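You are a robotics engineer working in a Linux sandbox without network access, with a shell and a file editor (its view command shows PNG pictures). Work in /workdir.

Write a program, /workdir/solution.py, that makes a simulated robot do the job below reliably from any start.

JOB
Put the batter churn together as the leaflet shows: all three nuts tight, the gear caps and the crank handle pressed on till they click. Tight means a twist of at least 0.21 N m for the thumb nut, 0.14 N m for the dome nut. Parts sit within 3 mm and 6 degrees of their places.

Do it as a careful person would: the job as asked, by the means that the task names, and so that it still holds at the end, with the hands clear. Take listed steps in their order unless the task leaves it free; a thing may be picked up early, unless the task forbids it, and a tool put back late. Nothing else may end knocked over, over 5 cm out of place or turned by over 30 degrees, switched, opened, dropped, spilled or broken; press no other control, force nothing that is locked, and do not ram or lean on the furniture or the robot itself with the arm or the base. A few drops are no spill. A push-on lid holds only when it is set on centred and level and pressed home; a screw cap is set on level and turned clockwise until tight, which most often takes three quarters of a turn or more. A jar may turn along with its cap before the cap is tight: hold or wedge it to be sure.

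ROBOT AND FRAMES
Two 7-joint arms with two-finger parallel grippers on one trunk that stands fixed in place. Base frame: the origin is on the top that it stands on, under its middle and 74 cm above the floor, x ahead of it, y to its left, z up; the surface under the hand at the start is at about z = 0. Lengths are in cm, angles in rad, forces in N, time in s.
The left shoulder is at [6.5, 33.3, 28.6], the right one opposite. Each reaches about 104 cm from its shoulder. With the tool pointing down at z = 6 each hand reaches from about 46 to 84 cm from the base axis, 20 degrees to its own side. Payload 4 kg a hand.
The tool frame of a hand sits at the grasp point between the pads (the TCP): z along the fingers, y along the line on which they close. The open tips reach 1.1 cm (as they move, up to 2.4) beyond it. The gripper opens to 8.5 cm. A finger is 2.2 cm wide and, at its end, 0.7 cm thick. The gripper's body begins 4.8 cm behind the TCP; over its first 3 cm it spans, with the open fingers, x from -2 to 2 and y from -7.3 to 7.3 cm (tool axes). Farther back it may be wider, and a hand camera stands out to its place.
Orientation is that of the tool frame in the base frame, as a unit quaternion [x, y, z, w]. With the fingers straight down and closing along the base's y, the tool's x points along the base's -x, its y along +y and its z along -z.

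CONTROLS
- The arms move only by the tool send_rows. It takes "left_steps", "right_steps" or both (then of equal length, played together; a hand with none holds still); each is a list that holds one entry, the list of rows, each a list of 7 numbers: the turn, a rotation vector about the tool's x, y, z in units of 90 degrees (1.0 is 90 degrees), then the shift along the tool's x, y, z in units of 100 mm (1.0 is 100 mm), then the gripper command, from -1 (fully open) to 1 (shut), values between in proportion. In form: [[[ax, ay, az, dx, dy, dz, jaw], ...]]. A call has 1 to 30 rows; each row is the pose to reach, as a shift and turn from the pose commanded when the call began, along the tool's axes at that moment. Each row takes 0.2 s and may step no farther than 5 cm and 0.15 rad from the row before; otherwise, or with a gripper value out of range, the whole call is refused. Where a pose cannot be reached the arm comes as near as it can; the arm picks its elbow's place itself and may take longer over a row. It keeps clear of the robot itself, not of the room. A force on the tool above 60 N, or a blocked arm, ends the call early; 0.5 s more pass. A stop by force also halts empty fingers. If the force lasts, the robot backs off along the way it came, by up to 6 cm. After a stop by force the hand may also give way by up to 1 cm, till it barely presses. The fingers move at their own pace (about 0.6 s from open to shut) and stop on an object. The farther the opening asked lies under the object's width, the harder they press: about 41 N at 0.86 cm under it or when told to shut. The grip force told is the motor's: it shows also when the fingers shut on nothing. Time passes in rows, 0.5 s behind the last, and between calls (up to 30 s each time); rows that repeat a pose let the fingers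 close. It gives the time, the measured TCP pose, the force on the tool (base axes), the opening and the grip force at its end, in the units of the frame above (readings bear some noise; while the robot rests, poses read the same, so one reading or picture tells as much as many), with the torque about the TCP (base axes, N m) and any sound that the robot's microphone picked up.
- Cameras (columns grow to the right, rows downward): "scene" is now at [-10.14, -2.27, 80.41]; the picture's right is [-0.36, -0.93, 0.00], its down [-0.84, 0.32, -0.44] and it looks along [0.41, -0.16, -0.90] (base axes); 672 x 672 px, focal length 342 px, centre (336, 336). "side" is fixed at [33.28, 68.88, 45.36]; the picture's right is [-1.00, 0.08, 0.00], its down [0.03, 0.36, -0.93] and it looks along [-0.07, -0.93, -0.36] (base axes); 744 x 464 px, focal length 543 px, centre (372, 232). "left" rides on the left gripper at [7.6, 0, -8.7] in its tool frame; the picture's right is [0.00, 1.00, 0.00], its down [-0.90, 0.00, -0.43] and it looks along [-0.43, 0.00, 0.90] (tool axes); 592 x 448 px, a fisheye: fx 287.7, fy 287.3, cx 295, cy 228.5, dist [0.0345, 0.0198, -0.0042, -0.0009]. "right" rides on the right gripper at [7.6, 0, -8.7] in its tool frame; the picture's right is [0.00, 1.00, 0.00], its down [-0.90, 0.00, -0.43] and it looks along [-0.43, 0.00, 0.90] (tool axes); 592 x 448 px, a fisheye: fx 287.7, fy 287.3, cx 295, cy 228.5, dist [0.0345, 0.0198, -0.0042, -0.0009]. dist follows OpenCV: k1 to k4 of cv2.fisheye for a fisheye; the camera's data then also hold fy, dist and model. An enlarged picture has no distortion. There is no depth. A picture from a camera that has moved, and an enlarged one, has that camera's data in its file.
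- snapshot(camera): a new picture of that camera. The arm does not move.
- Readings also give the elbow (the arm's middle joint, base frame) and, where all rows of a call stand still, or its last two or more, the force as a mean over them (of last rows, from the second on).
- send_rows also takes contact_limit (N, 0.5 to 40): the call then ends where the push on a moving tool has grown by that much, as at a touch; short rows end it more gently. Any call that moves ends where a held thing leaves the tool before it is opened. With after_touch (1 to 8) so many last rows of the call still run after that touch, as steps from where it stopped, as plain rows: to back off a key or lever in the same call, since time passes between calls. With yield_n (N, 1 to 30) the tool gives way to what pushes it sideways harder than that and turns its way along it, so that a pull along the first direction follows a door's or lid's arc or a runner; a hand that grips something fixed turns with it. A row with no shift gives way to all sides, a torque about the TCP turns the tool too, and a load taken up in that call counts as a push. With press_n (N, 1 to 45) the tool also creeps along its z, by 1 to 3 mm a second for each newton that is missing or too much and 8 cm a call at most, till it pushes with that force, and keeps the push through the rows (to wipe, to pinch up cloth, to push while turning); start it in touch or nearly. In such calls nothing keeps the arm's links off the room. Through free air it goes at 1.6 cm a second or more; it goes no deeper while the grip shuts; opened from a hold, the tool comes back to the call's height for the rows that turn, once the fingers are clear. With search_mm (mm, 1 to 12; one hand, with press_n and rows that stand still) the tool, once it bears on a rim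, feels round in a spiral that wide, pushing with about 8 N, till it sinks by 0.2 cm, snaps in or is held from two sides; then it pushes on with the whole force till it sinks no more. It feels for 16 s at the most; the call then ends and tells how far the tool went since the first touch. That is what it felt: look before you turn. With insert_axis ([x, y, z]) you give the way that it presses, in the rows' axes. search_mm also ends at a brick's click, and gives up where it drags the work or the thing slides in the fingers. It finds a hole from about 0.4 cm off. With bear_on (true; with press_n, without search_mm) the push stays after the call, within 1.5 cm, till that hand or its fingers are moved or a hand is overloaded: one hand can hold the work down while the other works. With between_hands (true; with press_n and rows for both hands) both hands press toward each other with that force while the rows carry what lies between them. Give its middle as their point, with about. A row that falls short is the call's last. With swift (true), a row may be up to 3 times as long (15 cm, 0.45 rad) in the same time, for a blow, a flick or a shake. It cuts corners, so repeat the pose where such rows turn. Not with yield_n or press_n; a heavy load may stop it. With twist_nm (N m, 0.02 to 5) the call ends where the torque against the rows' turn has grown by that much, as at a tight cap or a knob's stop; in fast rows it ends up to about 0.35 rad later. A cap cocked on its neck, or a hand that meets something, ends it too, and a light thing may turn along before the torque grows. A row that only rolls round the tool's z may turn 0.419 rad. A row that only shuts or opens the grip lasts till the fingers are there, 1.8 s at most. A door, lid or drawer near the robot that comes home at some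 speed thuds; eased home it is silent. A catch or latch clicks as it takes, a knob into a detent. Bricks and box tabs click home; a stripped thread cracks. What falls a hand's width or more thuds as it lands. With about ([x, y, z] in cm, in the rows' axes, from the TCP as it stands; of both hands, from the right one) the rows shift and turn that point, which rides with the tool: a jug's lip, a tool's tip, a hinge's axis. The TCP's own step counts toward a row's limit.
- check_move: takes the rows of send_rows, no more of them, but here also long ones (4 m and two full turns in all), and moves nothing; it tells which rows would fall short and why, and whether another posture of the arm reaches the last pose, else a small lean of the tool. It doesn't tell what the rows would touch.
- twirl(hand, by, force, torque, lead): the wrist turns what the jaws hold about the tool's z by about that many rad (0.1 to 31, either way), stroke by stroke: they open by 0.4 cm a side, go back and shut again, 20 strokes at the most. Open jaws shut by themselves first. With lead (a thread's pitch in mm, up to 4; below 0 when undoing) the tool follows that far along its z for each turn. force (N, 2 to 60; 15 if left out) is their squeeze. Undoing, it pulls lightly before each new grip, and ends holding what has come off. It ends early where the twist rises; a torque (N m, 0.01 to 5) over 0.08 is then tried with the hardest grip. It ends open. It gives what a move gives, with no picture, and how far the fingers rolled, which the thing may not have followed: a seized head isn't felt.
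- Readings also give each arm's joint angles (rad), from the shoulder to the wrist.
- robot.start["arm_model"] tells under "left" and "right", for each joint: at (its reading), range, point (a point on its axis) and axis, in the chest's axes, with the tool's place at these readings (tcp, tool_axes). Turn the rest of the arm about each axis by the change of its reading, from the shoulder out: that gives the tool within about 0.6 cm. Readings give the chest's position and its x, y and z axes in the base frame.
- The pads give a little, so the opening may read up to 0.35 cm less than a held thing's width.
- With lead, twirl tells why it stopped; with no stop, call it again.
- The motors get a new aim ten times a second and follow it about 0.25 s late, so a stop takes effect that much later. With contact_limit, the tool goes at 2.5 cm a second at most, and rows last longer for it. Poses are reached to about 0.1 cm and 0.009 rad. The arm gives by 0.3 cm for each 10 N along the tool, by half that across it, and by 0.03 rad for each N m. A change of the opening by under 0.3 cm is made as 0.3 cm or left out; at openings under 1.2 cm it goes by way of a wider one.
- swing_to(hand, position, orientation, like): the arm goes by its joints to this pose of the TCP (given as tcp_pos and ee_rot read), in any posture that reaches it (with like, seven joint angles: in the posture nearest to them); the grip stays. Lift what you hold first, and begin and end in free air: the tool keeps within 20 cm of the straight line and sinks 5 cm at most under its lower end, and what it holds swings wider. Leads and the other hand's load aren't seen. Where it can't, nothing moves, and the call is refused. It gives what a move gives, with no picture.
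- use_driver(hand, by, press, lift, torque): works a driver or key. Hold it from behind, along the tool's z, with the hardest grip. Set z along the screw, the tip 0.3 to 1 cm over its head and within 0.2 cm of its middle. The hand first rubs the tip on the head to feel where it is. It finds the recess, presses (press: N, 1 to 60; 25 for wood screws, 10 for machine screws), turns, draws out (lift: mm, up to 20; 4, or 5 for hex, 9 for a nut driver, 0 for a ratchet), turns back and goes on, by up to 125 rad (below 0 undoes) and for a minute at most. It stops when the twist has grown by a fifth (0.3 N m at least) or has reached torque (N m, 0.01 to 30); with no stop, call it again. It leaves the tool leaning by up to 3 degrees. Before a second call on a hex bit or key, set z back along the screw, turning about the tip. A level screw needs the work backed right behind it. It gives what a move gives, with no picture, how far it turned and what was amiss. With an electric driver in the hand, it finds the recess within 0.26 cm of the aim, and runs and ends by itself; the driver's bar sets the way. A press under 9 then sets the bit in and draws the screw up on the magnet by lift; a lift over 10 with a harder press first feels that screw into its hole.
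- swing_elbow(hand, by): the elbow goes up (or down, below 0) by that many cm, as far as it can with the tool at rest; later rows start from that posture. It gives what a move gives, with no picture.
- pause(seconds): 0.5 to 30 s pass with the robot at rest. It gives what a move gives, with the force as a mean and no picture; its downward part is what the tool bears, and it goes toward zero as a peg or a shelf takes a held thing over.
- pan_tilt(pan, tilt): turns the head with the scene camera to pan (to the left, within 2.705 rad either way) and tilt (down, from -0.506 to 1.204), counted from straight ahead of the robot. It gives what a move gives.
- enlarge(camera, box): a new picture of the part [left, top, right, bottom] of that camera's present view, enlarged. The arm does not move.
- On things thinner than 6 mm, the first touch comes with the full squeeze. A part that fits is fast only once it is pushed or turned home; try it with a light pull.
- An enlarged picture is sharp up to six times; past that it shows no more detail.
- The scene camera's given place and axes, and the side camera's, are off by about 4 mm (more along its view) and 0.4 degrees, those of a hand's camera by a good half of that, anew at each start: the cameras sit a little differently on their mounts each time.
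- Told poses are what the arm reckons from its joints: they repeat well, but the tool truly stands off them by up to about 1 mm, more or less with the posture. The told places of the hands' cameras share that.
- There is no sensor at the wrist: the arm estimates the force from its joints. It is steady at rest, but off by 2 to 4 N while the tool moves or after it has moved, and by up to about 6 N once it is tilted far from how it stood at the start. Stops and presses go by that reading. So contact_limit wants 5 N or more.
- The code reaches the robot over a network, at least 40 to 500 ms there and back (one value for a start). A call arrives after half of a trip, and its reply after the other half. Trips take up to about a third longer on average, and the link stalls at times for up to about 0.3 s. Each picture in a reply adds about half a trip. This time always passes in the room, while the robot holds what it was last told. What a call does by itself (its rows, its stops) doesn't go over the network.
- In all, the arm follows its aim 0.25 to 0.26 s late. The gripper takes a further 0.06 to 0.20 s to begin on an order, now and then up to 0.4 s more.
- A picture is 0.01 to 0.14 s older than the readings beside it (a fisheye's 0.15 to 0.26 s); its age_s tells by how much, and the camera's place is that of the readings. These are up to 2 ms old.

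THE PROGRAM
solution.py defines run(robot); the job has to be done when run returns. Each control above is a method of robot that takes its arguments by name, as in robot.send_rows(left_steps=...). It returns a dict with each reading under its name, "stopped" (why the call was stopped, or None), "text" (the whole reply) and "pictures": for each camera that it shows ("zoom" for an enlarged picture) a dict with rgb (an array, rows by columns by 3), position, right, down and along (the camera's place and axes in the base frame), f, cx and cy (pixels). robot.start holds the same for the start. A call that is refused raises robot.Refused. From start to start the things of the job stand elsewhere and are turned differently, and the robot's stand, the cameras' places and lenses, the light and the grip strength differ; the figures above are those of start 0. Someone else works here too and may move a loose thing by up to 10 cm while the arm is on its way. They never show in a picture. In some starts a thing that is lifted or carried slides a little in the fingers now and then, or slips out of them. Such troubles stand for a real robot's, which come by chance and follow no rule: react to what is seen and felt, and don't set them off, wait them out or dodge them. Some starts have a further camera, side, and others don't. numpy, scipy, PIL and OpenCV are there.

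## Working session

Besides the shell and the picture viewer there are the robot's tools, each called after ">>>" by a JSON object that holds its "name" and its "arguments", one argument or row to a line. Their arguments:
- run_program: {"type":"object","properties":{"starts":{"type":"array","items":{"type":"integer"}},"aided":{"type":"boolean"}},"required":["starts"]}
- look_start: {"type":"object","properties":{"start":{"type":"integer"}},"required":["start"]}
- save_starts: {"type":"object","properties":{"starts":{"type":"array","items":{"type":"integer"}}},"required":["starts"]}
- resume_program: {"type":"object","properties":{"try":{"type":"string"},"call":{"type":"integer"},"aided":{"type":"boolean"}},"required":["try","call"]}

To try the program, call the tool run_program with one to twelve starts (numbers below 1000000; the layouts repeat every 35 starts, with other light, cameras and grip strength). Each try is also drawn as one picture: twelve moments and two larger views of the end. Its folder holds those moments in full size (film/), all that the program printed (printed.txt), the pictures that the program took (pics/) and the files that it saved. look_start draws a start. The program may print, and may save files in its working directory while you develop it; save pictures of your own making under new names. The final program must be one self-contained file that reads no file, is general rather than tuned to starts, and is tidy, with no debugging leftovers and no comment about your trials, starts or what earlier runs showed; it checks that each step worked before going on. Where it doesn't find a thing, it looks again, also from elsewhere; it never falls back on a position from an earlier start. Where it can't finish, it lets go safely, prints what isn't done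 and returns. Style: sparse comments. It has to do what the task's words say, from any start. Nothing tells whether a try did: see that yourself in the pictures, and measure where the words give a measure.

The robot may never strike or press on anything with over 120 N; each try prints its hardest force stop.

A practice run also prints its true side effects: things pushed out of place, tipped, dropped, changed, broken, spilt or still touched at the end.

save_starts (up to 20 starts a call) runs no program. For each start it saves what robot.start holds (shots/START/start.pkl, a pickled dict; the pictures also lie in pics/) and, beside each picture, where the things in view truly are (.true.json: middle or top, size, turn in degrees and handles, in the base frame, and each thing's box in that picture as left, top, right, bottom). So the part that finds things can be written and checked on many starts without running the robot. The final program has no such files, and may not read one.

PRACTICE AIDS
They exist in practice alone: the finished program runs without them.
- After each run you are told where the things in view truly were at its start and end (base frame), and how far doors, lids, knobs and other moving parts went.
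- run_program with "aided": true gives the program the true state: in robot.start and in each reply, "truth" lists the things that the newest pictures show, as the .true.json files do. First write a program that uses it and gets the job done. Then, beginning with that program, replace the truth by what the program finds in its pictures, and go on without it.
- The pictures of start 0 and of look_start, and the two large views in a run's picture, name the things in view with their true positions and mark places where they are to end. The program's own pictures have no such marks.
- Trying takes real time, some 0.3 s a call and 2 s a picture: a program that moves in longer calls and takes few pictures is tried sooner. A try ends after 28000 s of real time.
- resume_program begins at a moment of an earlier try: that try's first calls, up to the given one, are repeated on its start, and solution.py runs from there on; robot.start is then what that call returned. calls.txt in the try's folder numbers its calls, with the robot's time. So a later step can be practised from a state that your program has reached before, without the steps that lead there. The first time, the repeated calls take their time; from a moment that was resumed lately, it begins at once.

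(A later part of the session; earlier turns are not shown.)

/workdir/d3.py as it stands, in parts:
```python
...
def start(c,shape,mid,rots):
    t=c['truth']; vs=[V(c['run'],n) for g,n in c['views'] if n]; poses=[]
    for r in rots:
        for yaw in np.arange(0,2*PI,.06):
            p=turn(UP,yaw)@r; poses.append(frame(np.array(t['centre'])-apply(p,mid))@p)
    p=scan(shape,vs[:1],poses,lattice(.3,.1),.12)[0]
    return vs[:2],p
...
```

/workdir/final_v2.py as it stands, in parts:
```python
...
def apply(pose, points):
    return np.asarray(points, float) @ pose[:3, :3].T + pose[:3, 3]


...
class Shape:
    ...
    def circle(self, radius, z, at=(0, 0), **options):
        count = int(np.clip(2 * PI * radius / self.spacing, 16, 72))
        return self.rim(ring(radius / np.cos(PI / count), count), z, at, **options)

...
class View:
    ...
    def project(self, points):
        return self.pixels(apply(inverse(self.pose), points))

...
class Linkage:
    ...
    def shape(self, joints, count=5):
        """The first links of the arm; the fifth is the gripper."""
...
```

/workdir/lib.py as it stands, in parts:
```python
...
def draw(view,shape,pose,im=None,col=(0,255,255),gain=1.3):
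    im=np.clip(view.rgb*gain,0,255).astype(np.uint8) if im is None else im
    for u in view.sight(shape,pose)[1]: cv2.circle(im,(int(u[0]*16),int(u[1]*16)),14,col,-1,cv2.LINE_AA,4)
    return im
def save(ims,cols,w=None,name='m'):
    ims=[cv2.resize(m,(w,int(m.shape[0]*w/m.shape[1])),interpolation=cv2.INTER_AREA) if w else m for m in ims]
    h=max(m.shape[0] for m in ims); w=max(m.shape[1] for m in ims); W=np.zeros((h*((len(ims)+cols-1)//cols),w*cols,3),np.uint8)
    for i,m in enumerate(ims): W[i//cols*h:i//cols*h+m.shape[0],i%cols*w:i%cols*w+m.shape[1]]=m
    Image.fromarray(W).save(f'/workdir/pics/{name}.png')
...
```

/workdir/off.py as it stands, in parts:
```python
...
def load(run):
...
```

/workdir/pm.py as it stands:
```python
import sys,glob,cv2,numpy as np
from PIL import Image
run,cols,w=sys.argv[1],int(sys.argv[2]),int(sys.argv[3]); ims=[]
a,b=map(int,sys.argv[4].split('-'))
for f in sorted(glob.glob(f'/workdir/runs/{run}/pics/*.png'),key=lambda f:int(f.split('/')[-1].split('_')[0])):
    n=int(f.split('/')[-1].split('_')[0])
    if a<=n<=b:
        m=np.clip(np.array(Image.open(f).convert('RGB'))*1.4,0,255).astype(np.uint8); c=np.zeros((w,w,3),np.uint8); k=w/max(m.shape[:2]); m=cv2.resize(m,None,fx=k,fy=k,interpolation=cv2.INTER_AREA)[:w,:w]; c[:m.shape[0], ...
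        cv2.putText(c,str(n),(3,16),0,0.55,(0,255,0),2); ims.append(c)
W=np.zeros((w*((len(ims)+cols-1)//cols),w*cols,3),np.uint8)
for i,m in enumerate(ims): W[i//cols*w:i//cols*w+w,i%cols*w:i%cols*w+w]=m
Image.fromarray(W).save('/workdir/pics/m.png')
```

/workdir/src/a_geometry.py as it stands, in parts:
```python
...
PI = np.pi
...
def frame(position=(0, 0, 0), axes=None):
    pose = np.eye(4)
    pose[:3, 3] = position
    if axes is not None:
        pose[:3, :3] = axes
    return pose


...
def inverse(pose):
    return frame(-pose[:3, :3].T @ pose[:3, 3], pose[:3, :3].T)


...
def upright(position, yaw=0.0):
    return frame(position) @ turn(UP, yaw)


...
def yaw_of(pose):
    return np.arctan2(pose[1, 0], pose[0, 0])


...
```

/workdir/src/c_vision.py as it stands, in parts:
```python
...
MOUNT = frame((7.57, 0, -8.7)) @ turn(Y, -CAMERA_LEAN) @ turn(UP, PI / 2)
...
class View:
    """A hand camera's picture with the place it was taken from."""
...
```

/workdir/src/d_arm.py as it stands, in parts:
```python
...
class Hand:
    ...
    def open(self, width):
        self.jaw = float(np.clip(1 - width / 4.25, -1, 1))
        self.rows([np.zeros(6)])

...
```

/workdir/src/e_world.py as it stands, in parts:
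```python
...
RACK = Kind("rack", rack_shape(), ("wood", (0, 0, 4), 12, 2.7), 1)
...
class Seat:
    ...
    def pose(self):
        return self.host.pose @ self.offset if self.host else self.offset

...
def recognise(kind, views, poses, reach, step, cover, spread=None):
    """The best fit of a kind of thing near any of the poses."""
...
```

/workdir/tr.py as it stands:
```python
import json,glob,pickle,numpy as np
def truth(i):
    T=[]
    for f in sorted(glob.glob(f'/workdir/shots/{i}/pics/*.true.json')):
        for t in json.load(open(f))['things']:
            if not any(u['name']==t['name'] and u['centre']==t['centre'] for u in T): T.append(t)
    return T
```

```bash
cd /workdir; cat src/c_vision.py
```

```text
# ---------------------------------------------------------------- seeing

CAMERA_LEAN = 0.4447
MOUNT = frame((7.57, 0, -8.7)) @ turn(Y, -CAMERA_LEAN) @ turn(UP, PI / 2)


def tip_reach(opening):
    return 2.4 - 5.7 * (1 - np.sqrt(1 - ((opening / 2 - 0.5) / 5.7) ** 2))


def hand_boxes(opening):
    """The gripper as boxes (low corner, high corner) in the tool frame, for one side of y."""
    gap, tip = opening / 2, tip_reach(opening)
    return np.array([
        [(-1.1, gap, tip - 1.5), (1.1, gap + 0.85, tip)],
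        [(-1.15, gap, tip - 3.8), (1.15, gap + 1.5, tip - 1.5)],
        [(-1.95, gap * 0.8, tip - 5.5), (1.95, gap + 2.9, tip - 3.8)],
        [(-2.0, 0, -8.0), (2.0, 4.9 + gap * 0.57, min(tip - 5.5, -4.8))],
        [(-3.2, 0, -14.0), (3.2, 3.8, -7.0)],
        [(-5.8, 0, -11.5), (-3.0, 1.8, -7.0)],
        [(3.0, 0, -12.0), (9.7, 1.6, -7.6)],
        [(0.0, 0, -15.8), (8.2, 4.7, -12.3)]])


def finger_shape(opening):
    shape = Shape()
    for (low, high), flip in itertools.product(hand_boxes(opening)[:5], (1, -1)):
        shape.solids.append(np.column_stack([np.r_[np.eye(3), -np.eye(3)] * (1, flip, 1), np.r_[-high, low]]))
    return shape


class View:
    """A hand camera's picture with the place it was taken from."""

    def __init__(self, picture, tool, mount, opening, arms=None):
        self.rgb, self.tool, self.opening = np.ascontiguousarray(picture["rgb"]), tool, opening
        self.focal = np.array([picture["f"], picture.get("fy", picture["f"])])
        self.centre = np.array([picture["cx"], picture["cy"]])
        self.bend = picture["dist"] if picture.get("model") == "fisheye" else None
        self.size = np.array(self.rgb.shape[1::-1])
        self.smooth = cv2.GaussianBlur(self.rgb.astype(np.float32), (0, 0), 0.8)
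        self.cache = {}
        self.pose = tool @ mount
        self.screen = finger_shape(opening).moved(tool) + (arms or Shape())

    @property
    def eye(self):
        return self.pose[:3, 3]

    def pixels(self, local):
        if self.bend is None:
            return self.centre + self.focal * local[..., :2] / np.maximum(local[..., 2:], 0.1)
        radius = np.linalg.norm(local[..., :2], axis=-1, keepdims=True) + 1e-9
        angle = np.arctan2(radius, local[..., 2:])
        return self.centre + self.focal * local[..., :2] / radius * angle * np.polyval([*self.bend[::-1], 1], angle ** 2)

    def project(self, points):
        return self.pixels(apply(inverse(self.pose), points))

    def shows(self, points, margin=4):
        uv = self.project(points)
        inside = ((uv > margin) & (uv < self.size - 1 - margin)).all(1)
        if self.bend is not None:
            inside &= np.linalg.norm(uv - self.centre, axis=1) < 315 - margin
        inside[inside] = ~self.screen.hides(points[inside], self.eye, -0.06)
        return inside

    def scale(self, point):
        """Pixels per cm at a point."""
        local = apply(inverse(self.pose), point)
        distance = np.linalg.norm(local)
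        return self.focal[0] / distance * (max(local[2] / distance, 0.5) ** -1.5 if self.bend is None else 1)

    def slopes(self, blur):
        level = int(np.clip(np.round(np.log2(max(blur, 1e-3) / 1.1)), 0, 4))
        if level not in self.cache:
            image = self.smooth
            for _ in range(level):
                image = cv2.pyrDown(image)
            image = cv2.GaussianBlur(np.log(image + 14), (0, 0), 0.8)
            self.cache[level] = [cv2.Sobel(image, -1, dx, 1 - dx, scale=0.4) for dx in (1, 0)]
        return 2 ** level, self.cache[level]

    def sight(self, shape, pose, cover=None):
        """The shape's edge points that show here, with their normals in the picture and their contrast."""
        rows = shape.seen_from(apply(inverse(pose), self.eye))
        points = apply(pose, rows[:, 0])
        keep = self.shows(points)
        if cover is not None:
            keep &= ~cover.hides(points, self.eye, -0.04)
        rows = rows[keep]
        uv, ahead, out = (self.project(apply(pose, rows[:, 0] + 0.01 * step)) for step in (0, rows[:, 1], rows[:, 2]))
        normal = unit(ahead - uv)[:, ::-1] * (1, -1)
        normal *= np.where(((out - uv) * normal).sum(1) < 0, -1, 1)[:, None]
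        return rows[:, 0], uv, normal, rows[:, 3]

    def nearest_edges(self, uv, normal, tone, reach):
        """How far along each normal the best edge lies, and how strong it is."""
        steps = np.arange(-reach - 1.5, reach + 1.6, 0.5)
        line = uv[:, None] + normal[:, None] * steps[:, None]
        profile = sum(sample(self.smooth, line + k * (normal[:, ::-1] * (1, -1))[:, None]) for k in (-1.5, 0, 1.5)) / 3
        level = cv2.blur(profile, (11, 1), borderType=cv2.BORDER_REPLICATE)[:, 2:-2] + 14
        strength = contrast((profile[:, :-4] - profile[:, 4:]) / level, tone[:, None])
        steps, rows = steps[2:-2], np.arange(len(uv))
        peaks = (strength[:, 1:-1] >= strength[:, :-2]) & (strength[:, 1:-1] >= strength[:, 2:])
        merit = peaks * np.sqrt(np.maximum(strength[:, 1:-1], 0)) * np.exp(-0.5 * (steps[1:-1] / (0.6 * reach)) ** 2)
        k = merit.argmax(1) + 1
        before, peak, after = strength[rows, k - 1], strength[rows, k], strength[rows, k + 1]
        offset = steps[k] + 0.25 * np.clip((before - after) / np.minimum(before - 2 * peak + after, -1e-9), -1, 1)
        return offset, peak * peaks[rows, k - 1]


def sample(image, uv):
    uv = uv.astype(np.float32)
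    return cv2.remap(image, uv[..., 0], uv[..., 1], cv2.INTER_LINEAR, borderMode=cv2.BORDER_REPLICATE)


def contrast(step, tone):
    return np.where(tone.any(-1), (step * tone).sum(-1), 0.8 * np.linalg.norm(step, axis=-1))


def lattice(reach, step, axes=(X, Y)):
    ticks = np.arange(-int(reach / step), int(reach / step) + 1) * step
    return np.array(list(itertools.product(ticks, repeat=len(axes)))) @ np.array(axes)


def scan(shape, views, poses, offsets, step, cover=None, keep=3):
    """Tries each pose at each offset; returns the few that match the edges in the views best."""
    results = []
    for pose in poses:
        total, count = np.zeros(len(offsets)), 6
        for view in views:
            points, _, normal, tone = view.sight(shape, pose, cover)
            if not len(points):
                continue
            some = np.unique(np.linspace(0, len(points) - 1, 120).astype(int))
            points, normal, tone = apply(pose, points[some]), normal[some].astype(np.float32), tone[some]
            shrink, (across, down) = view.slopes(0.7 * step * view.scale(pose[:3, 3]))
            uv = view.project(points + offsets[:, None]) / shrink
            across, down = sample(across, uv), sample(down, uv)
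            outward = contrast(-across * normal[:, :1] - down * normal[:, 1:], tone.astype(np.float32))
            sideways = 0.8 * np.linalg.norm(across * normal[:, 1:] - down * normal[:, :1], axis=-1)
            total += np.tanh((outward - 0.7 * sideways) / 0.2).sum(1)
            count += len(points)
        for _ in range(min(keep, 2)):
            best = total.argmax()
            results.append((total[best] / count, frame(offsets[best]) @ pose))
            total[np.linalg.norm(offsets - offsets[best], axis=1) < 2.5 * step] = -1e9
    return [pose for _, pose in sorted(results, key=lambda result: -result[0])[:keep]]


def matches(shape, view, pose, reach, cover=None):
    """Model points with the picture's edge points that belong to them."""
    points, uv, normal, tone = view.sight(shape, pose, cover)
    if not len(points):
        return points, uv, normal, np.zeros(0)
    offset, strength = view.nearest_edges(uv, normal, tone, reach)
    return points, uv + normal * offset[:, None], normal, np.clip((strength - 0.025) / 0.06, 0, 1)


def solve(misses, values, spread, weight, softness, rounds=3):
    """Robust least squares on pixel misses, with the values drawn toward zero by their spread."""
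    for _ in range(rounds):
        miss = misses(values)
        slope = np.column_stack([(misses(values + 1e-4 * step) - miss) / 1e-4 for step in np.eye(len(values))])
        trust = 0.25 * weight / (1 + (miss / softness) ** 2) / max(softness, 1) ** 2
        normal = slope.T @ (slope * trust[:, None]) + np.diag(spread ** -2.0)
        values = values - np.linalg.solve(normal, slope.T @ (trust * miss) + values / spread ** 2)
    return values


class Fit:
    """A shape's pose refined on the edges in some views.

    score: the share of its edges that were found. weakest: that share for the direction in which it is least.
    """

    def __init__(self, shape, views, pose, spread, reach=0.25, cover=None, prior=None):
        prior = pose if prior is None else prior
        spread, values = np.array(spread, float), six_of(inverse(prior) @ pose)
        self.pose, self.score, self.weakest, self.count = pose, 0.0, 0.0, 0
        for share in (1, 0.7, 0.45, 0.3, 0.15, 0.1):
            reaches = [max(2.5, share * reach * view.scale(self.pose[:3, 3])) for view in views]
            found = [matches(shape, view, self.pose, r, cover) for view, r in zip(views, reaches)]
            if sum(len(match[3]) for match in found) < 8:
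                return
            weight = np.concatenate([match[3] for match in found])

            def misses(values):
                placed = prior @ twist(values)
                return np.concatenate([((view.project(apply(placed, points)) - uv) * normal).sum(1)
                                       for view, (points, uv, normal, _) in zip(views, found)])

            values = solve(misses, values, spread, weight, max(0.8, np.mean(reaches) / 4), 2)
            self.pose = prior @ twist(values)
        slack = np.concatenate([np.full(len(match[3]), np.hypot(0.9, 0.012 * view.scale(self.pose[:3, 3])))
                                for view, match in zip(views, found)])
        hits = weight * np.exp(-0.5 * (misses(values) / slack) ** 2)
        facing = (np.concatenate([match[2] for match in found]) @ ring(1, 16).T) ** 8
        self.count, self.score = len(hits), hits.sum() / (len(hits) + 4)
        self.weakest = (hits @ facing / (facing.sum(0) + 1)).min()

    @property
    def merit(self):
        """The score, lowered where only edges that run one way were found."""
        return min(self.score, self.weakest + 0.25)


def locate(shape, views, poses, offsets, step, spread, cover=None, keep=3):
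    starts = scan(shape, views, poses, offsets, step, cover, keep)
    return max((Fit(shape, views, start, spread, 1.8 * step, cover) for start in starts), key=lambda fit: fit.score)


class Map:
    """One picture as seen from above, in brightness, redness and blueness against the table's wood."""
    CELL, HEIGHT = 0.3, 1.0
    XS, YS = np.arange(-6, 76, CELL), np.arange(-88, 80, CELL)
    POINTS = np.stack(np.broadcast_arrays(XS[:, None], YS, HEIGHT), -1)

    def __init__(self, view):
        self.view = view
        self.valid = view.shows(self.POINTS.reshape(-1, 3)).reshape(self.POINTS.shape[:2])
        red, green, blue = np.log(sample(view.smooth, view.project(self.POINTS)) + 6).transpose(2, 0, 1)
        tones = np.stack([green, red - green, blue - green], -1)
        seen = tones[self.valid]
        self.tones = tones - np.median(seen[seen[:, 2] < np.percentile(seen[:, 2], 20)], 0)
        self.tray = np.zeros_like(self.valid)

    def ground(self, cells):
        """The colour that prevails round each of these cells."""
        cells = cells & self.valid
        tones = np.where(cells[..., None], self.tones, np.median(self.tones[cells], 0) if cells.any() else 0)
        coarse = np.clip(tones[::3, ::3] * 60 + 128, 0, 255).astype(np.uint8)
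        return (cv2.resize(cv2.medianBlur(coarse, 9), cells.shape[::-1]) - 128.0) / 60

    def share(self, colour):
        light, red, blue = self.tones.transpose(2, 0, 1)
        grey = ramp(blue, 0.08, 0.2) * ramp(red, -0.03, -0.13) * ramp(red, -0.48, -0.38)
        if colour in ("white", "black"):
            around = np.where(self.tray[..., None], self.ground(self.tray), self.ground(~self.tray))
            odd = ramp(np.linalg.norm((self.tones - around) * (1, 1.5, 1.5), axis=-1), 0.08, 0.3)
            return odd * (grey * ramp(light, -0.6, -0.3) if colour == "white" else np.sqrt(grey) * ramp(light, -0.15, -0.4))
        return {"red": ramp(red, 0.15, 0.35), "green": ramp(red, -0.36, -0.48) * ramp(blue, 0.35, 0.25),
                "brass": ramp(blue, -0.15, -0.35), "grey": grey, "wood": ramp(blue, 0.2, 0.1)}[colour]

    def patches(self, colour, half_x, half_y, free):
        """Poses of the patches of a colour and size that stand out in the free cells, the clearest first."""
        skip = 3 if half_x > 5 else 1
        share = np.where(self.valid & free, self.share(colour), 0.2 * ~self.valid)[::skip, ::skip].astype(np.float32)
        band, cell = min(half_y, 2.0), self.CELL * skip
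        spots = lattice(np.hypot(half_x, half_y) + band, cell)
        yaws = [0.0] if half_x == half_y else np.arange(0, PI, PI / 24)
        levels = []
        for yaw in yaws:
            local = abs(apply(turn(UP, -yaw), spots)[:, :2])
            beyond = np.linalg.norm(np.maximum(local - (half_x - band, half_y - band), 0), axis=1)
            inside, around = beyond < band, (beyond > 1.2 * band) & (beyond < 2 * band)
            kernel = inside / inside.sum() - 0.8 * around / around.sum()
            levels.append(cv2.filter2D(share, -1, kernel.reshape(round(len(spots) ** 0.5), -1)))
        level, reach = np.max(levels, 0), 2 * int(1.5 * half_y / cell) + 3
        peaks = (level >= cv2.dilate(level, np.ones((reach, reach), np.uint8))) & (level > 0.3)
        found = zip(level[peaks], self.POINTS[::skip, ::skip][peaks], np.argmax(levels, 0)[peaks])
        return [upright(point, yaws[k]) for _, point, k in sorted(found, key=lambda patch: -patch[0])]

    def right_edge(self):
        """The y at which the wood ends on the right, if that shows."""
        rows = self.valid & (self.XS[:, None] > 15) & (self.XS[:, None] < 65)
        wood = (self.share("wood") * rows).sum(0) / np.maximum(rows.sum(0), 1)
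        rise = np.convolve(wood, np.r_[np.ones(6), 0, -np.ones(6)] / 6, "same")
        rise *= (np.roll(rows.sum(0), 7) > 25) & (self.YS < -38) & (self.YS > -86)
        return self.YS[rise.argmax()] if rise.max() > 0.55 else None


def ramp(values, none, full):
    return np.clip((values - none) / (full - none), 0, 1)
```

```bash
cd /workdir; cat > k1.py <<'E'
from lib import *
def P(run,n,opening=8.5):
    f=glob.glob(f'/workdir/runs/{run}/pics/{n:03d}_*.png')[0]; p=json.load(open(f[:-4]+'.json')); p['rgb']=np.array(Image.open(f).convert('RGB'))
    R=np.column_stack([p['right'],p['down'],p['along']]); u,_,vt=np.linalg.svd(R)
    cam=frame(p['position'],u@vt)
    return View(p,cam@inverse(MOUNT),MOUNT,opening)
E
cat > k2.py <<'E'
from k1 import *
run='034_start29'
ims=[]
for n in (40,66,78,100):
    v=P(run,n); print(n,v.tool[:3,3])
    for y in (-44,):
        f=recognise(RACK,[v],[upright((46.4,y,0),-PI/2+k) for k in (-0.1,0,0.1)],2.0,0.5,None); print(f.score,f.count,f.pose[:3,3],yaw_of(f.pose))
    ims.append(draw(v,RACK.shape,f.pose))
for n in (464,467,489,495,498,319,310,305,313,366,369): 
    v=P(run,n); print(n,v.tool[:3,3],v.tool[:3,2])
save(ims,2)
E
python k2.py
```

```text
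40 [ 39.37 -22.54  27.98]
0.6638725157989284 107 [ 46.52 -44.55  -0.02] -1.5748006877581482
66 [ 32.67 -24.61  28.  ]
0.6136061159147397 124 [ 46.61 -44.85  -0.02] -1.5700059363106529
78 [ 30.43 -13.6   24.64]
0.0 0 [ 45.4 -44.    0. ] -1.6707963267948966
100 [26.03 -8.04 24.62]
0.5449280807619744 18 [ 46.97 -44.89   0.02] -1.4859638202247458
464 [ 44.96 -37.74  13.41] [ 0.04 -0.01 -1.  ]
467 [ 52.22 -41.54   5.81] [ 0.05 -0.02 -1.  ]
489 [ 44.93 -40.51  14.04] [ 0.02 -0.   -1.  ]
495 [ 44.93 -44.06  11.04] [ 0.02 -0.   -1.  ]
498 [ 52.44 -40.96   7.78] [ 0.04 -0.02 -1.  ]
319 [ 27.27 -45.99   7.56] [-0.17  0.1  -0.98]
310 [ 20.43 -42.59  10.19] [-0.17  0.1  -0.98]
305 [ 34.02 -23.7   17.77] [ 0.   -0.01 -1.  ]
313 [ 27.6  -46.13   4.68] [-0.17  0.1  -0.98]
366 [ 42.9  -47.28  18.44] [ 0.01 -0.01 -1.  ]
369 [ 46.34 -54.42  12.98] [ 0.01 -0.01 -1.  ]
```

View /workdir/pics/m.png

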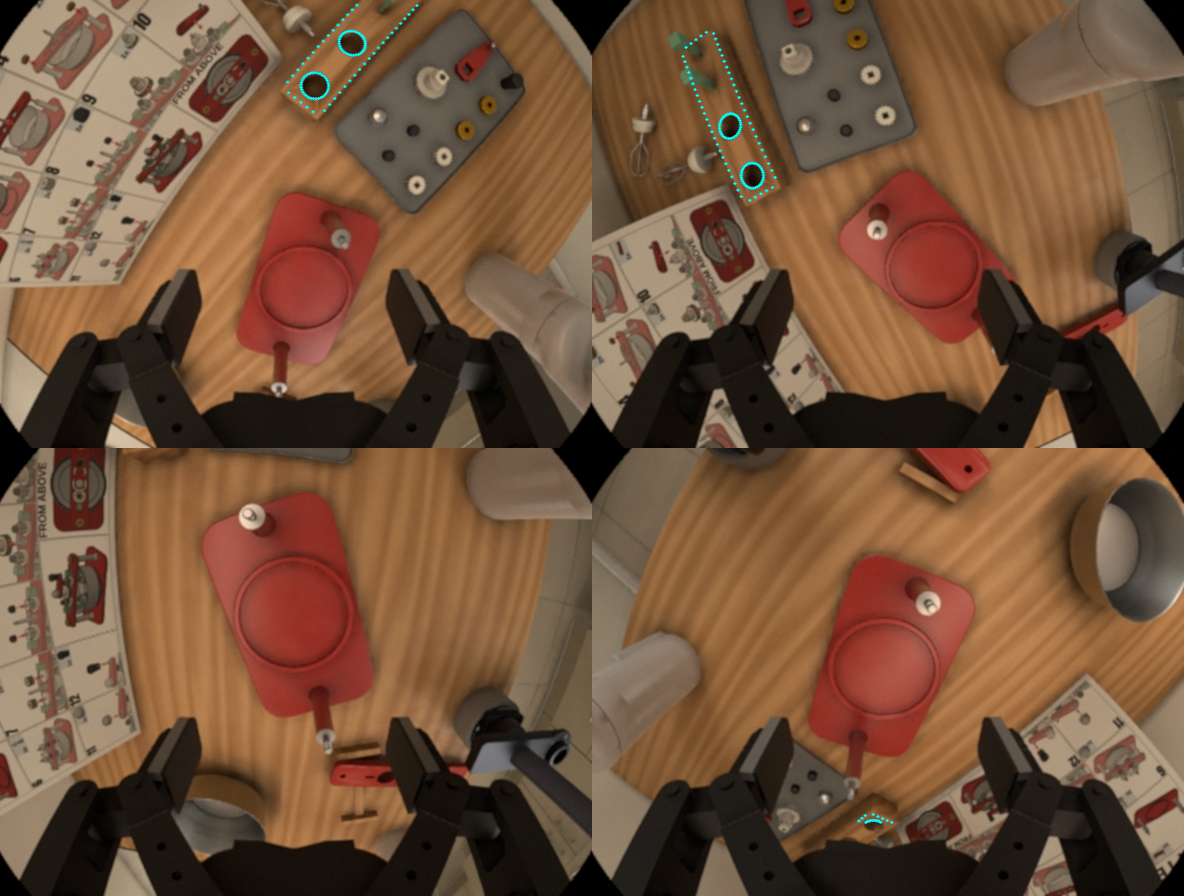

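```bash
cd /workdir; cat > k2.py <<'E'
from k1 import *
run='034_start29'
ims=[]
R=upright((46.55,-44.7,0),-PI/2)
for n in (366,369,398,401,407,431,464,467,475,476,495,498):
    v=P(run,n,2.4); print(n,v.tool[:3,3],v.tool[:3,2],v.tool[:3,0])
    ims.append(cv2.resize(draw(v,RACK.shape,R),(450,450)))
save(ims,4)
E
python k2.py; sed -n 416,426p runs/034_start29/calls.txt
```

```text
366 [ 42.9  -47.28  18.44] [ 0.01 -0.01 -1.  ] [ 0.04 -1.    0.01]
369 [ 46.34 -54.42  12.98] [ 0.01 -0.01 -1.  ] [ 0.04 -1.    0.01]
398 [ 42.88 -41.77  18.45] [ 0.01  0.   -1.  ] [ 0.05 -1.    0.  ]
401 [ 46.28 -48.93  12.92] [ 0.01 -0.   -1.  ] [ 0.05 -1.    0.  ]
407 [ 46.33 -48.91  15.42] [-0.  0. -1.] [-0. -1. -0.]
431 [ 51.9  -52.17  10.28] [ 0.35  0.36 -0.86] [0.6  0.62 0.5 ]
464 [ 44.96 -37.74  13.41] [ 0.04 -0.01 -1.  ] [ 0.98 -0.19  0.04]
467 [ 52.22 -41.54   5.81] [ 0.05 -0.02 -1.  ] [ 0.98 -0.19  0.06]
475 [ 48.98 -32.86  27.96] [ 0.2  -0.   -0.98] [0.98 0.   0.2 ]
476 [ 48.98 -32.86  27.96] [ 0.2  -0.   -0.98] [0.98 0.   0.2 ]
495 [ 44.93 -44.06  11.04] [ 0.02 -0.   -1.  ] [ 0.99 -0.15  0.02]
498 [ 52.44 -40.96   7.78] [ 0.04 -0.02 -1.  ] [ 0.99 -0.15  0.04]
416 1158.0 s enlarge
417 1163.4 s send_rows
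418 1164.5 s pause
419 1164.5 s enlarge
420 1165.5 s send_rows
421 1167.1 s send_rows
422 1168.3 s send_rows
423 1171.8 s swing_to
424 1173.1 s send_rows
425 1174.2 s pause
426 1174.2 s snapshot
```

View /workdir/pics/m.png

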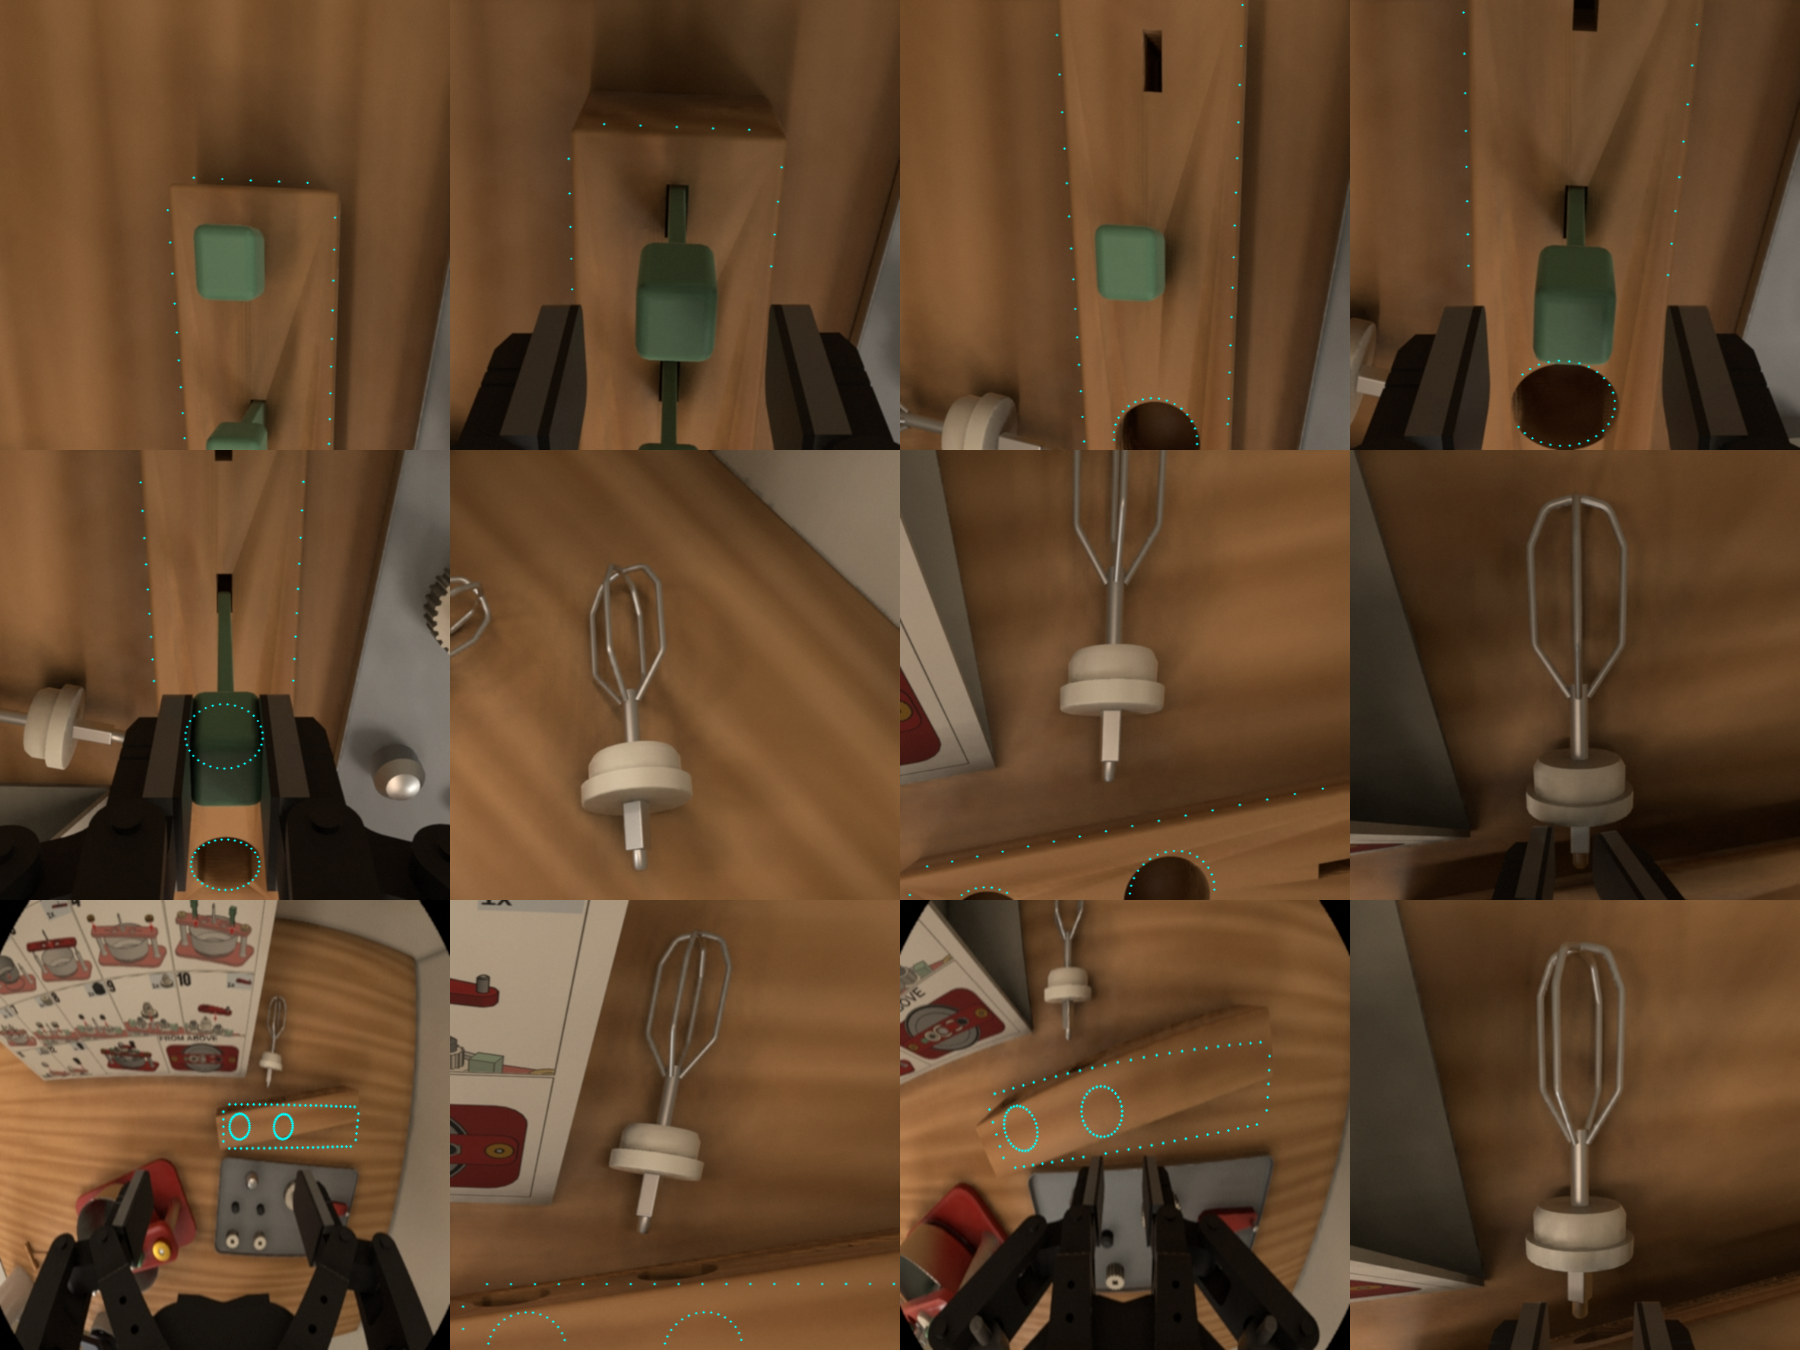

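```bash
cd /workdir; cat > solution.py <<'E'
from PIL import Image
def run(robot):
    print(robot.start['text'][:1500])
    for c in ('right','scene','side'):
        r=robot.snapshot(camera=c)
    p=robot.start['right_tcp_pos']
    for t in r.get('truth',[]): print(t['name'],t['centre'],t['tilt'])
E
python pm.py 034_start23 5 330 380-500; ls runs/034_start23/pics | grep png | tr '\n' ' ' | sed 's/.png//g' | cut -c1500-3000
```

```text
 360_zoom 365_zoom 368_zoom 375_zoom 378_zoom 379_right 380_zoom 383_zoom 392_zoom 398_zoom 401_zoom 420_left 421_zoom 429_zoom 432_zoom 438_zoom 445_zoom 446_right 447_zoom 450_zoom 454_zoom 461_zoom 467_zoom 470_zoom 483_right 484_zoom 493_zoom 496_zoom 502_zoom 507_zoom 508_left 509_zoom 512_zoom 519_zoom 525_left 526_zoom 529_left 530_zoom 533_left 534_zoom 535_zoom 536_zoom 537_zoom 538_zoom 539_zoom 546_right 547_zoom 548_zoom 549_zoom 552_right 553_zoom 554_zoom 558_left 559_zoom 560_zoom 561_zoom 567_right 568_zoom 569_zoom 575_left 576_zoom 581_right 582_zoom 583_zoom 587_right 588_zoom 591_right 592_zoom 593_zoom 596_right 597_zoom 598_zoom 599_zoom 600_zoom 603_right 604_zoom 605_zoom 606_zoom 607_zoom 615_zoom 619_left 620_zoom 623_left 624_zoom 625_zoom 626_zoom 627_zoom 628_zoom 629_zoom 630_zoom 633_left 634_zoom 635_zoom 642_right 643_zoom 644_zoom 645_zoom 650_left 651_zoom 652_zoom 653_zoom 658_right 659_zoom 662_right 663_zoom 668_left 669_zoom 670_zoom 675_right 678_right 679_zoom 680_zoom 681_zoom 682_zoom 685_right 686_zoom 687_zoom 688_zoom 691_right 692_zoom 695_right 696_zoom 697_zoom 698_zoom 705_left 706_zoom 707_zoom 708_zoom 709_zoom 714_right 715_zoom 716_zoom 719_right 723_left 724_zoom 725_zoom 726_zoom 727_zoom 728_zoom 731_left 732_zoom 733_zoom 734_zoom 735_zoom 740_zoom 744_left 745_zoom 748_left 749_zoom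 750_zoom 751_zoom 752_zoom 753_zoom 760_right 761_zoom 762_zoom 763_zoom 767_right 768_zoom 769_zoom 770_zoom 771_zoom 772_zoom 780_left 7
```

View /workdir/pics/m.png

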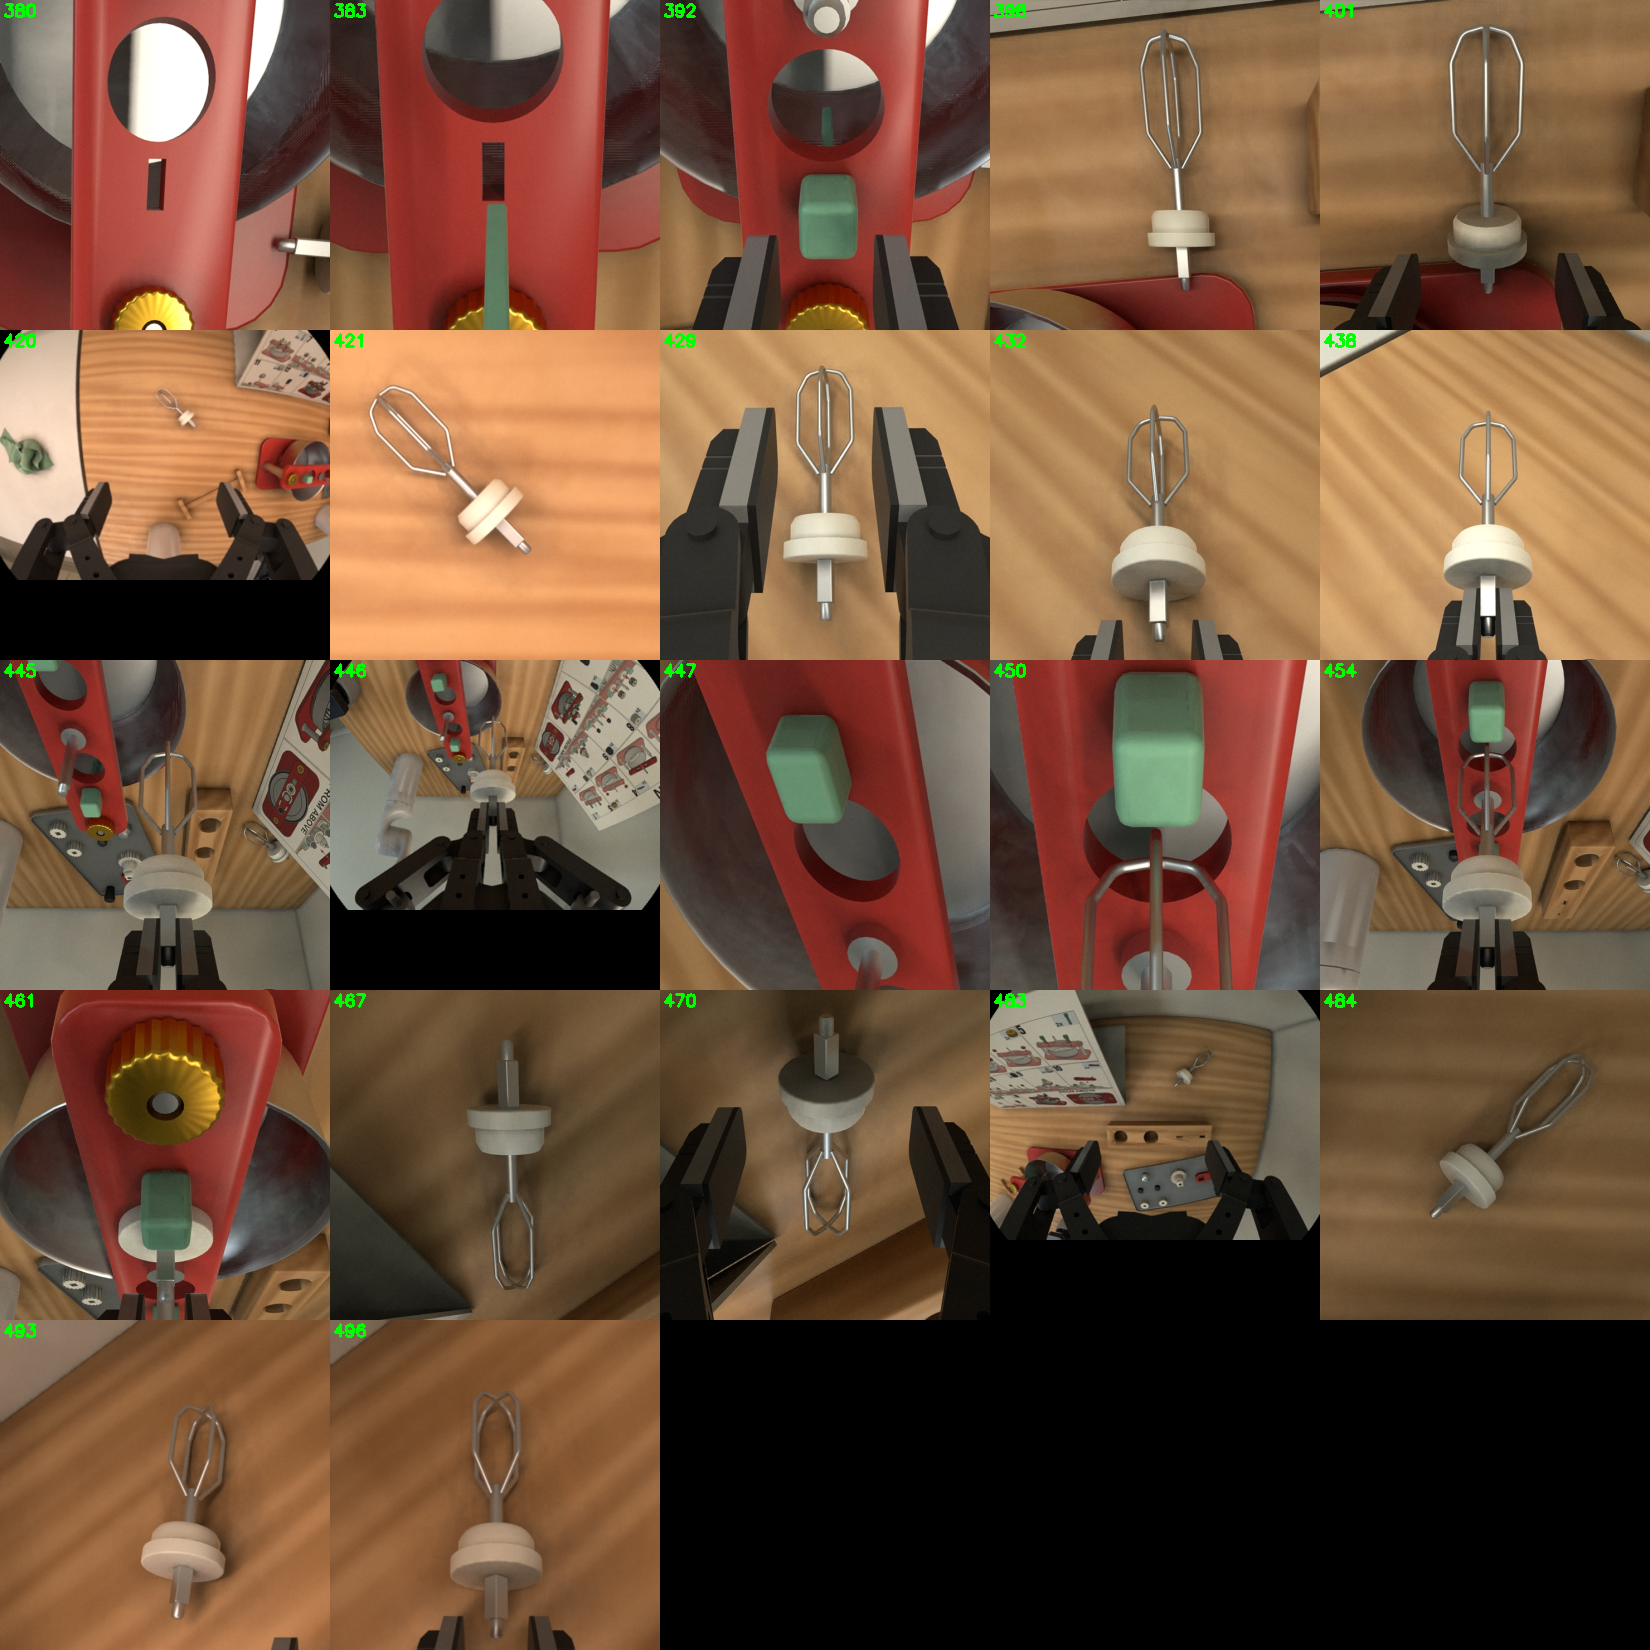

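>>> {"name": "resume_program", "arguments": {
  "try": "034_start29",
  "call": 421
}}

```text
start 29: the program ran to its end; ended at 1167 s after 3 calls; force stops 0; side effects: mx stand tipped; picture: runs/036_start29/film.png
truly, at the start (base frame, cm): churn foot middle [30.4, -13.6, 6.3], turned -70.0 degrees; steel mixing bowl middle [41.6, 18.9, 3.8], turned 178.0 degrees; churn bridge middle [11.1, 11.5, 4.5], turned 174.0 degrees; wire beater middle [63.4, -50.5, 1.6], turned -50.0 degrees; bowl wiper middle [46.4, -49.0, 5.3], turned -90.0 degrees; small gear middle [28.2, -34.8, 1.3], turned -95.0 degrees; wire beater middle [56.8, -42.3, 1.8], turned -101.0 degrees; bowl wiper middle [46.4, -54.5, 5.3], turned -90.0 degrees; small gear middle [27.6, -40.4, 1.3], turned -95.0 degrees; large gear middle [35.3, -47.1, 2.7], turned -95.0 degrees; crank arm middle [32.2, -55.7, 1.7], turned -95.0 degrees; gear cap middle [33.4, -35.3, 1.1], turned -95.0 degrees; thumb nut middle [27.1, -46.0, 1.0], turned -95.0 degrees; gear cap middle [33.0, -40.3, 1.1], turned -95.0 degrees; thumb nut middle [26.5, -51.7, 1.0], turned -95.0 degrees; crank handle middle [26.0, -57.3, 2.2], turned -95.0 degrees
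truly, at the end (base frame, cm): churn foot middle [30.4, -13.6, 6.3], turned -70.0 degrees; steel mixing bowl middle [30.3, -13.6, 5.2], turned 130.0 degrees; churn bridge middle [30.4, -13.6, 13.9], turned 110.0 degrees; wire beater middle [31.5, -16.8, 8.5], turned 155.0 degrees; bowl wiper middle [28.2, -7.7, 8.9], turned 110.0 degrees; small gear middle [28.2, -34.8, 1.3], turned -95.0 degrees; wire beater middle [57.1, -41.4, 1.7], turned -98.0 degrees; bowl wiper middle [32.7, -19.6, 8.9], turned 110.0 degrees; small gear middle [27.6, -40.4, 1.3], turned -95.0 degrees; large gear middle [35.3, -47.1, 2.7], turned -95.0 degrees; crank arm middle [32.2, -55.7, 1.7], turned -95.0 degrees; gear cap middle [33.4, -35.3, 1.1], turned -95.0 degrees; thumb nut middle [26.7, -3.5, 12.0], turned -37.0 degrees; gear cap middle [33.0, -40.3, 1.1], turned -95.0 degrees; thumb nut middle [34.1, -23.7, 12.0], turned -46.0 degrees; crank handle middle [26.0, -57.3, 2.2], turned -95.0 degrees
time_s: 1167.1
left_tcp_pos: [15.02, 56.33, 34.99]
left_ee_rot: [0.825, 0.565, 0.001, 0.001]
left_force: [0.8, -0.5, -2.1]
left_ft_torque: [0.14, 0.0, -0.05]
left_grip_width: 4.49
left_gripper_force: 0.0
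left_joint angles: [-1.168, -0.148, 0.035, 1.854, 0.003, 1.435, 0.0]
left_elbow: [3.1, 27.52, 70.19]
right_tcp_pos: [51.53, -41.15, 4.01]
right_ee_rot: [0.995, -0.095, 0.012, 0.003]
right_force: [-1.5, -0.2, 0.3]
right_ft_torque: [0.01, -0.21, 0.01]
right_grip_width: 2.37
right_gripper_force: 0.0
right_joint angles: [-0.171, 0.705, 0.009, 1.819, -0.003, 0.592, -0.01]
right_elbow: [32.79, -38.2, 60.6]
right joints allow a turn about the tool's z of: [4.014, -4.014]
chest position: [-0.0, 0.02, 28.57]
chest axes: [[1.0, 0.0, 0.0], [0.0, 1.0, 0.0], [0.0, 0.0, 1.0]]
head pan, tilt: [-0.227, 1.119]
stopped in row 3 (right hand): the force on the tool changed by as much as was asked; the commanded pose now lies on the row's line, as far along as the tool got
```

```bash
cd /workdir; cp final_v2.py solution.py; ls runs/036_start29/pics; cat > k2.py <<'E'
from k1 import *
run='034_start29'
R=upright((46.55,-44.7,0),-PI/2)
ims=[]
for n in (464,467):
    v=P(run,n,2.4); im=np.clip(v.rgb*2.0,0,255).astype(np.uint8)
    box=np.array([(x,y,z) for x in np.arange(-12,12.1,0.25) for y in (2.75,-2.75) for z in (0,4)])
    for u in v.project(apply(R,box)): cv2.circle(im,(int(u[0]),int(u[1])),1,(0,255,255),-1)
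    ims.append(cv2.resize(im,(700,700)))
for f in sorted(glob.glob('runs/036_start29/pics/*.png'))[-3:]:
    m=np.array(Image.open(f).convert('RGB')); print(f,m.shape)
    if 'scene' in f: m=m[200:450,250:550]
    if 'side' in f: m=m[150:350,220:470]
    ims.append(cv2.resize(np.clip(m*1.6,0,255).astype(np.uint8),(700,int(700*m.shape[0]/m.shape[1]))))
save(ims,3)
E
python k2.py
```

```text
471_right.json
471_right.png
472_scene.json
472_scene.png
473_side.json
473_side.png
runs/036_start29/pics/471_right.png (448, 592, 3)
runs/036_start29/pics/472_scene.png (672, 672, 3)
runs/036_start29/pics/473_side.png (464, 744, 3)
```

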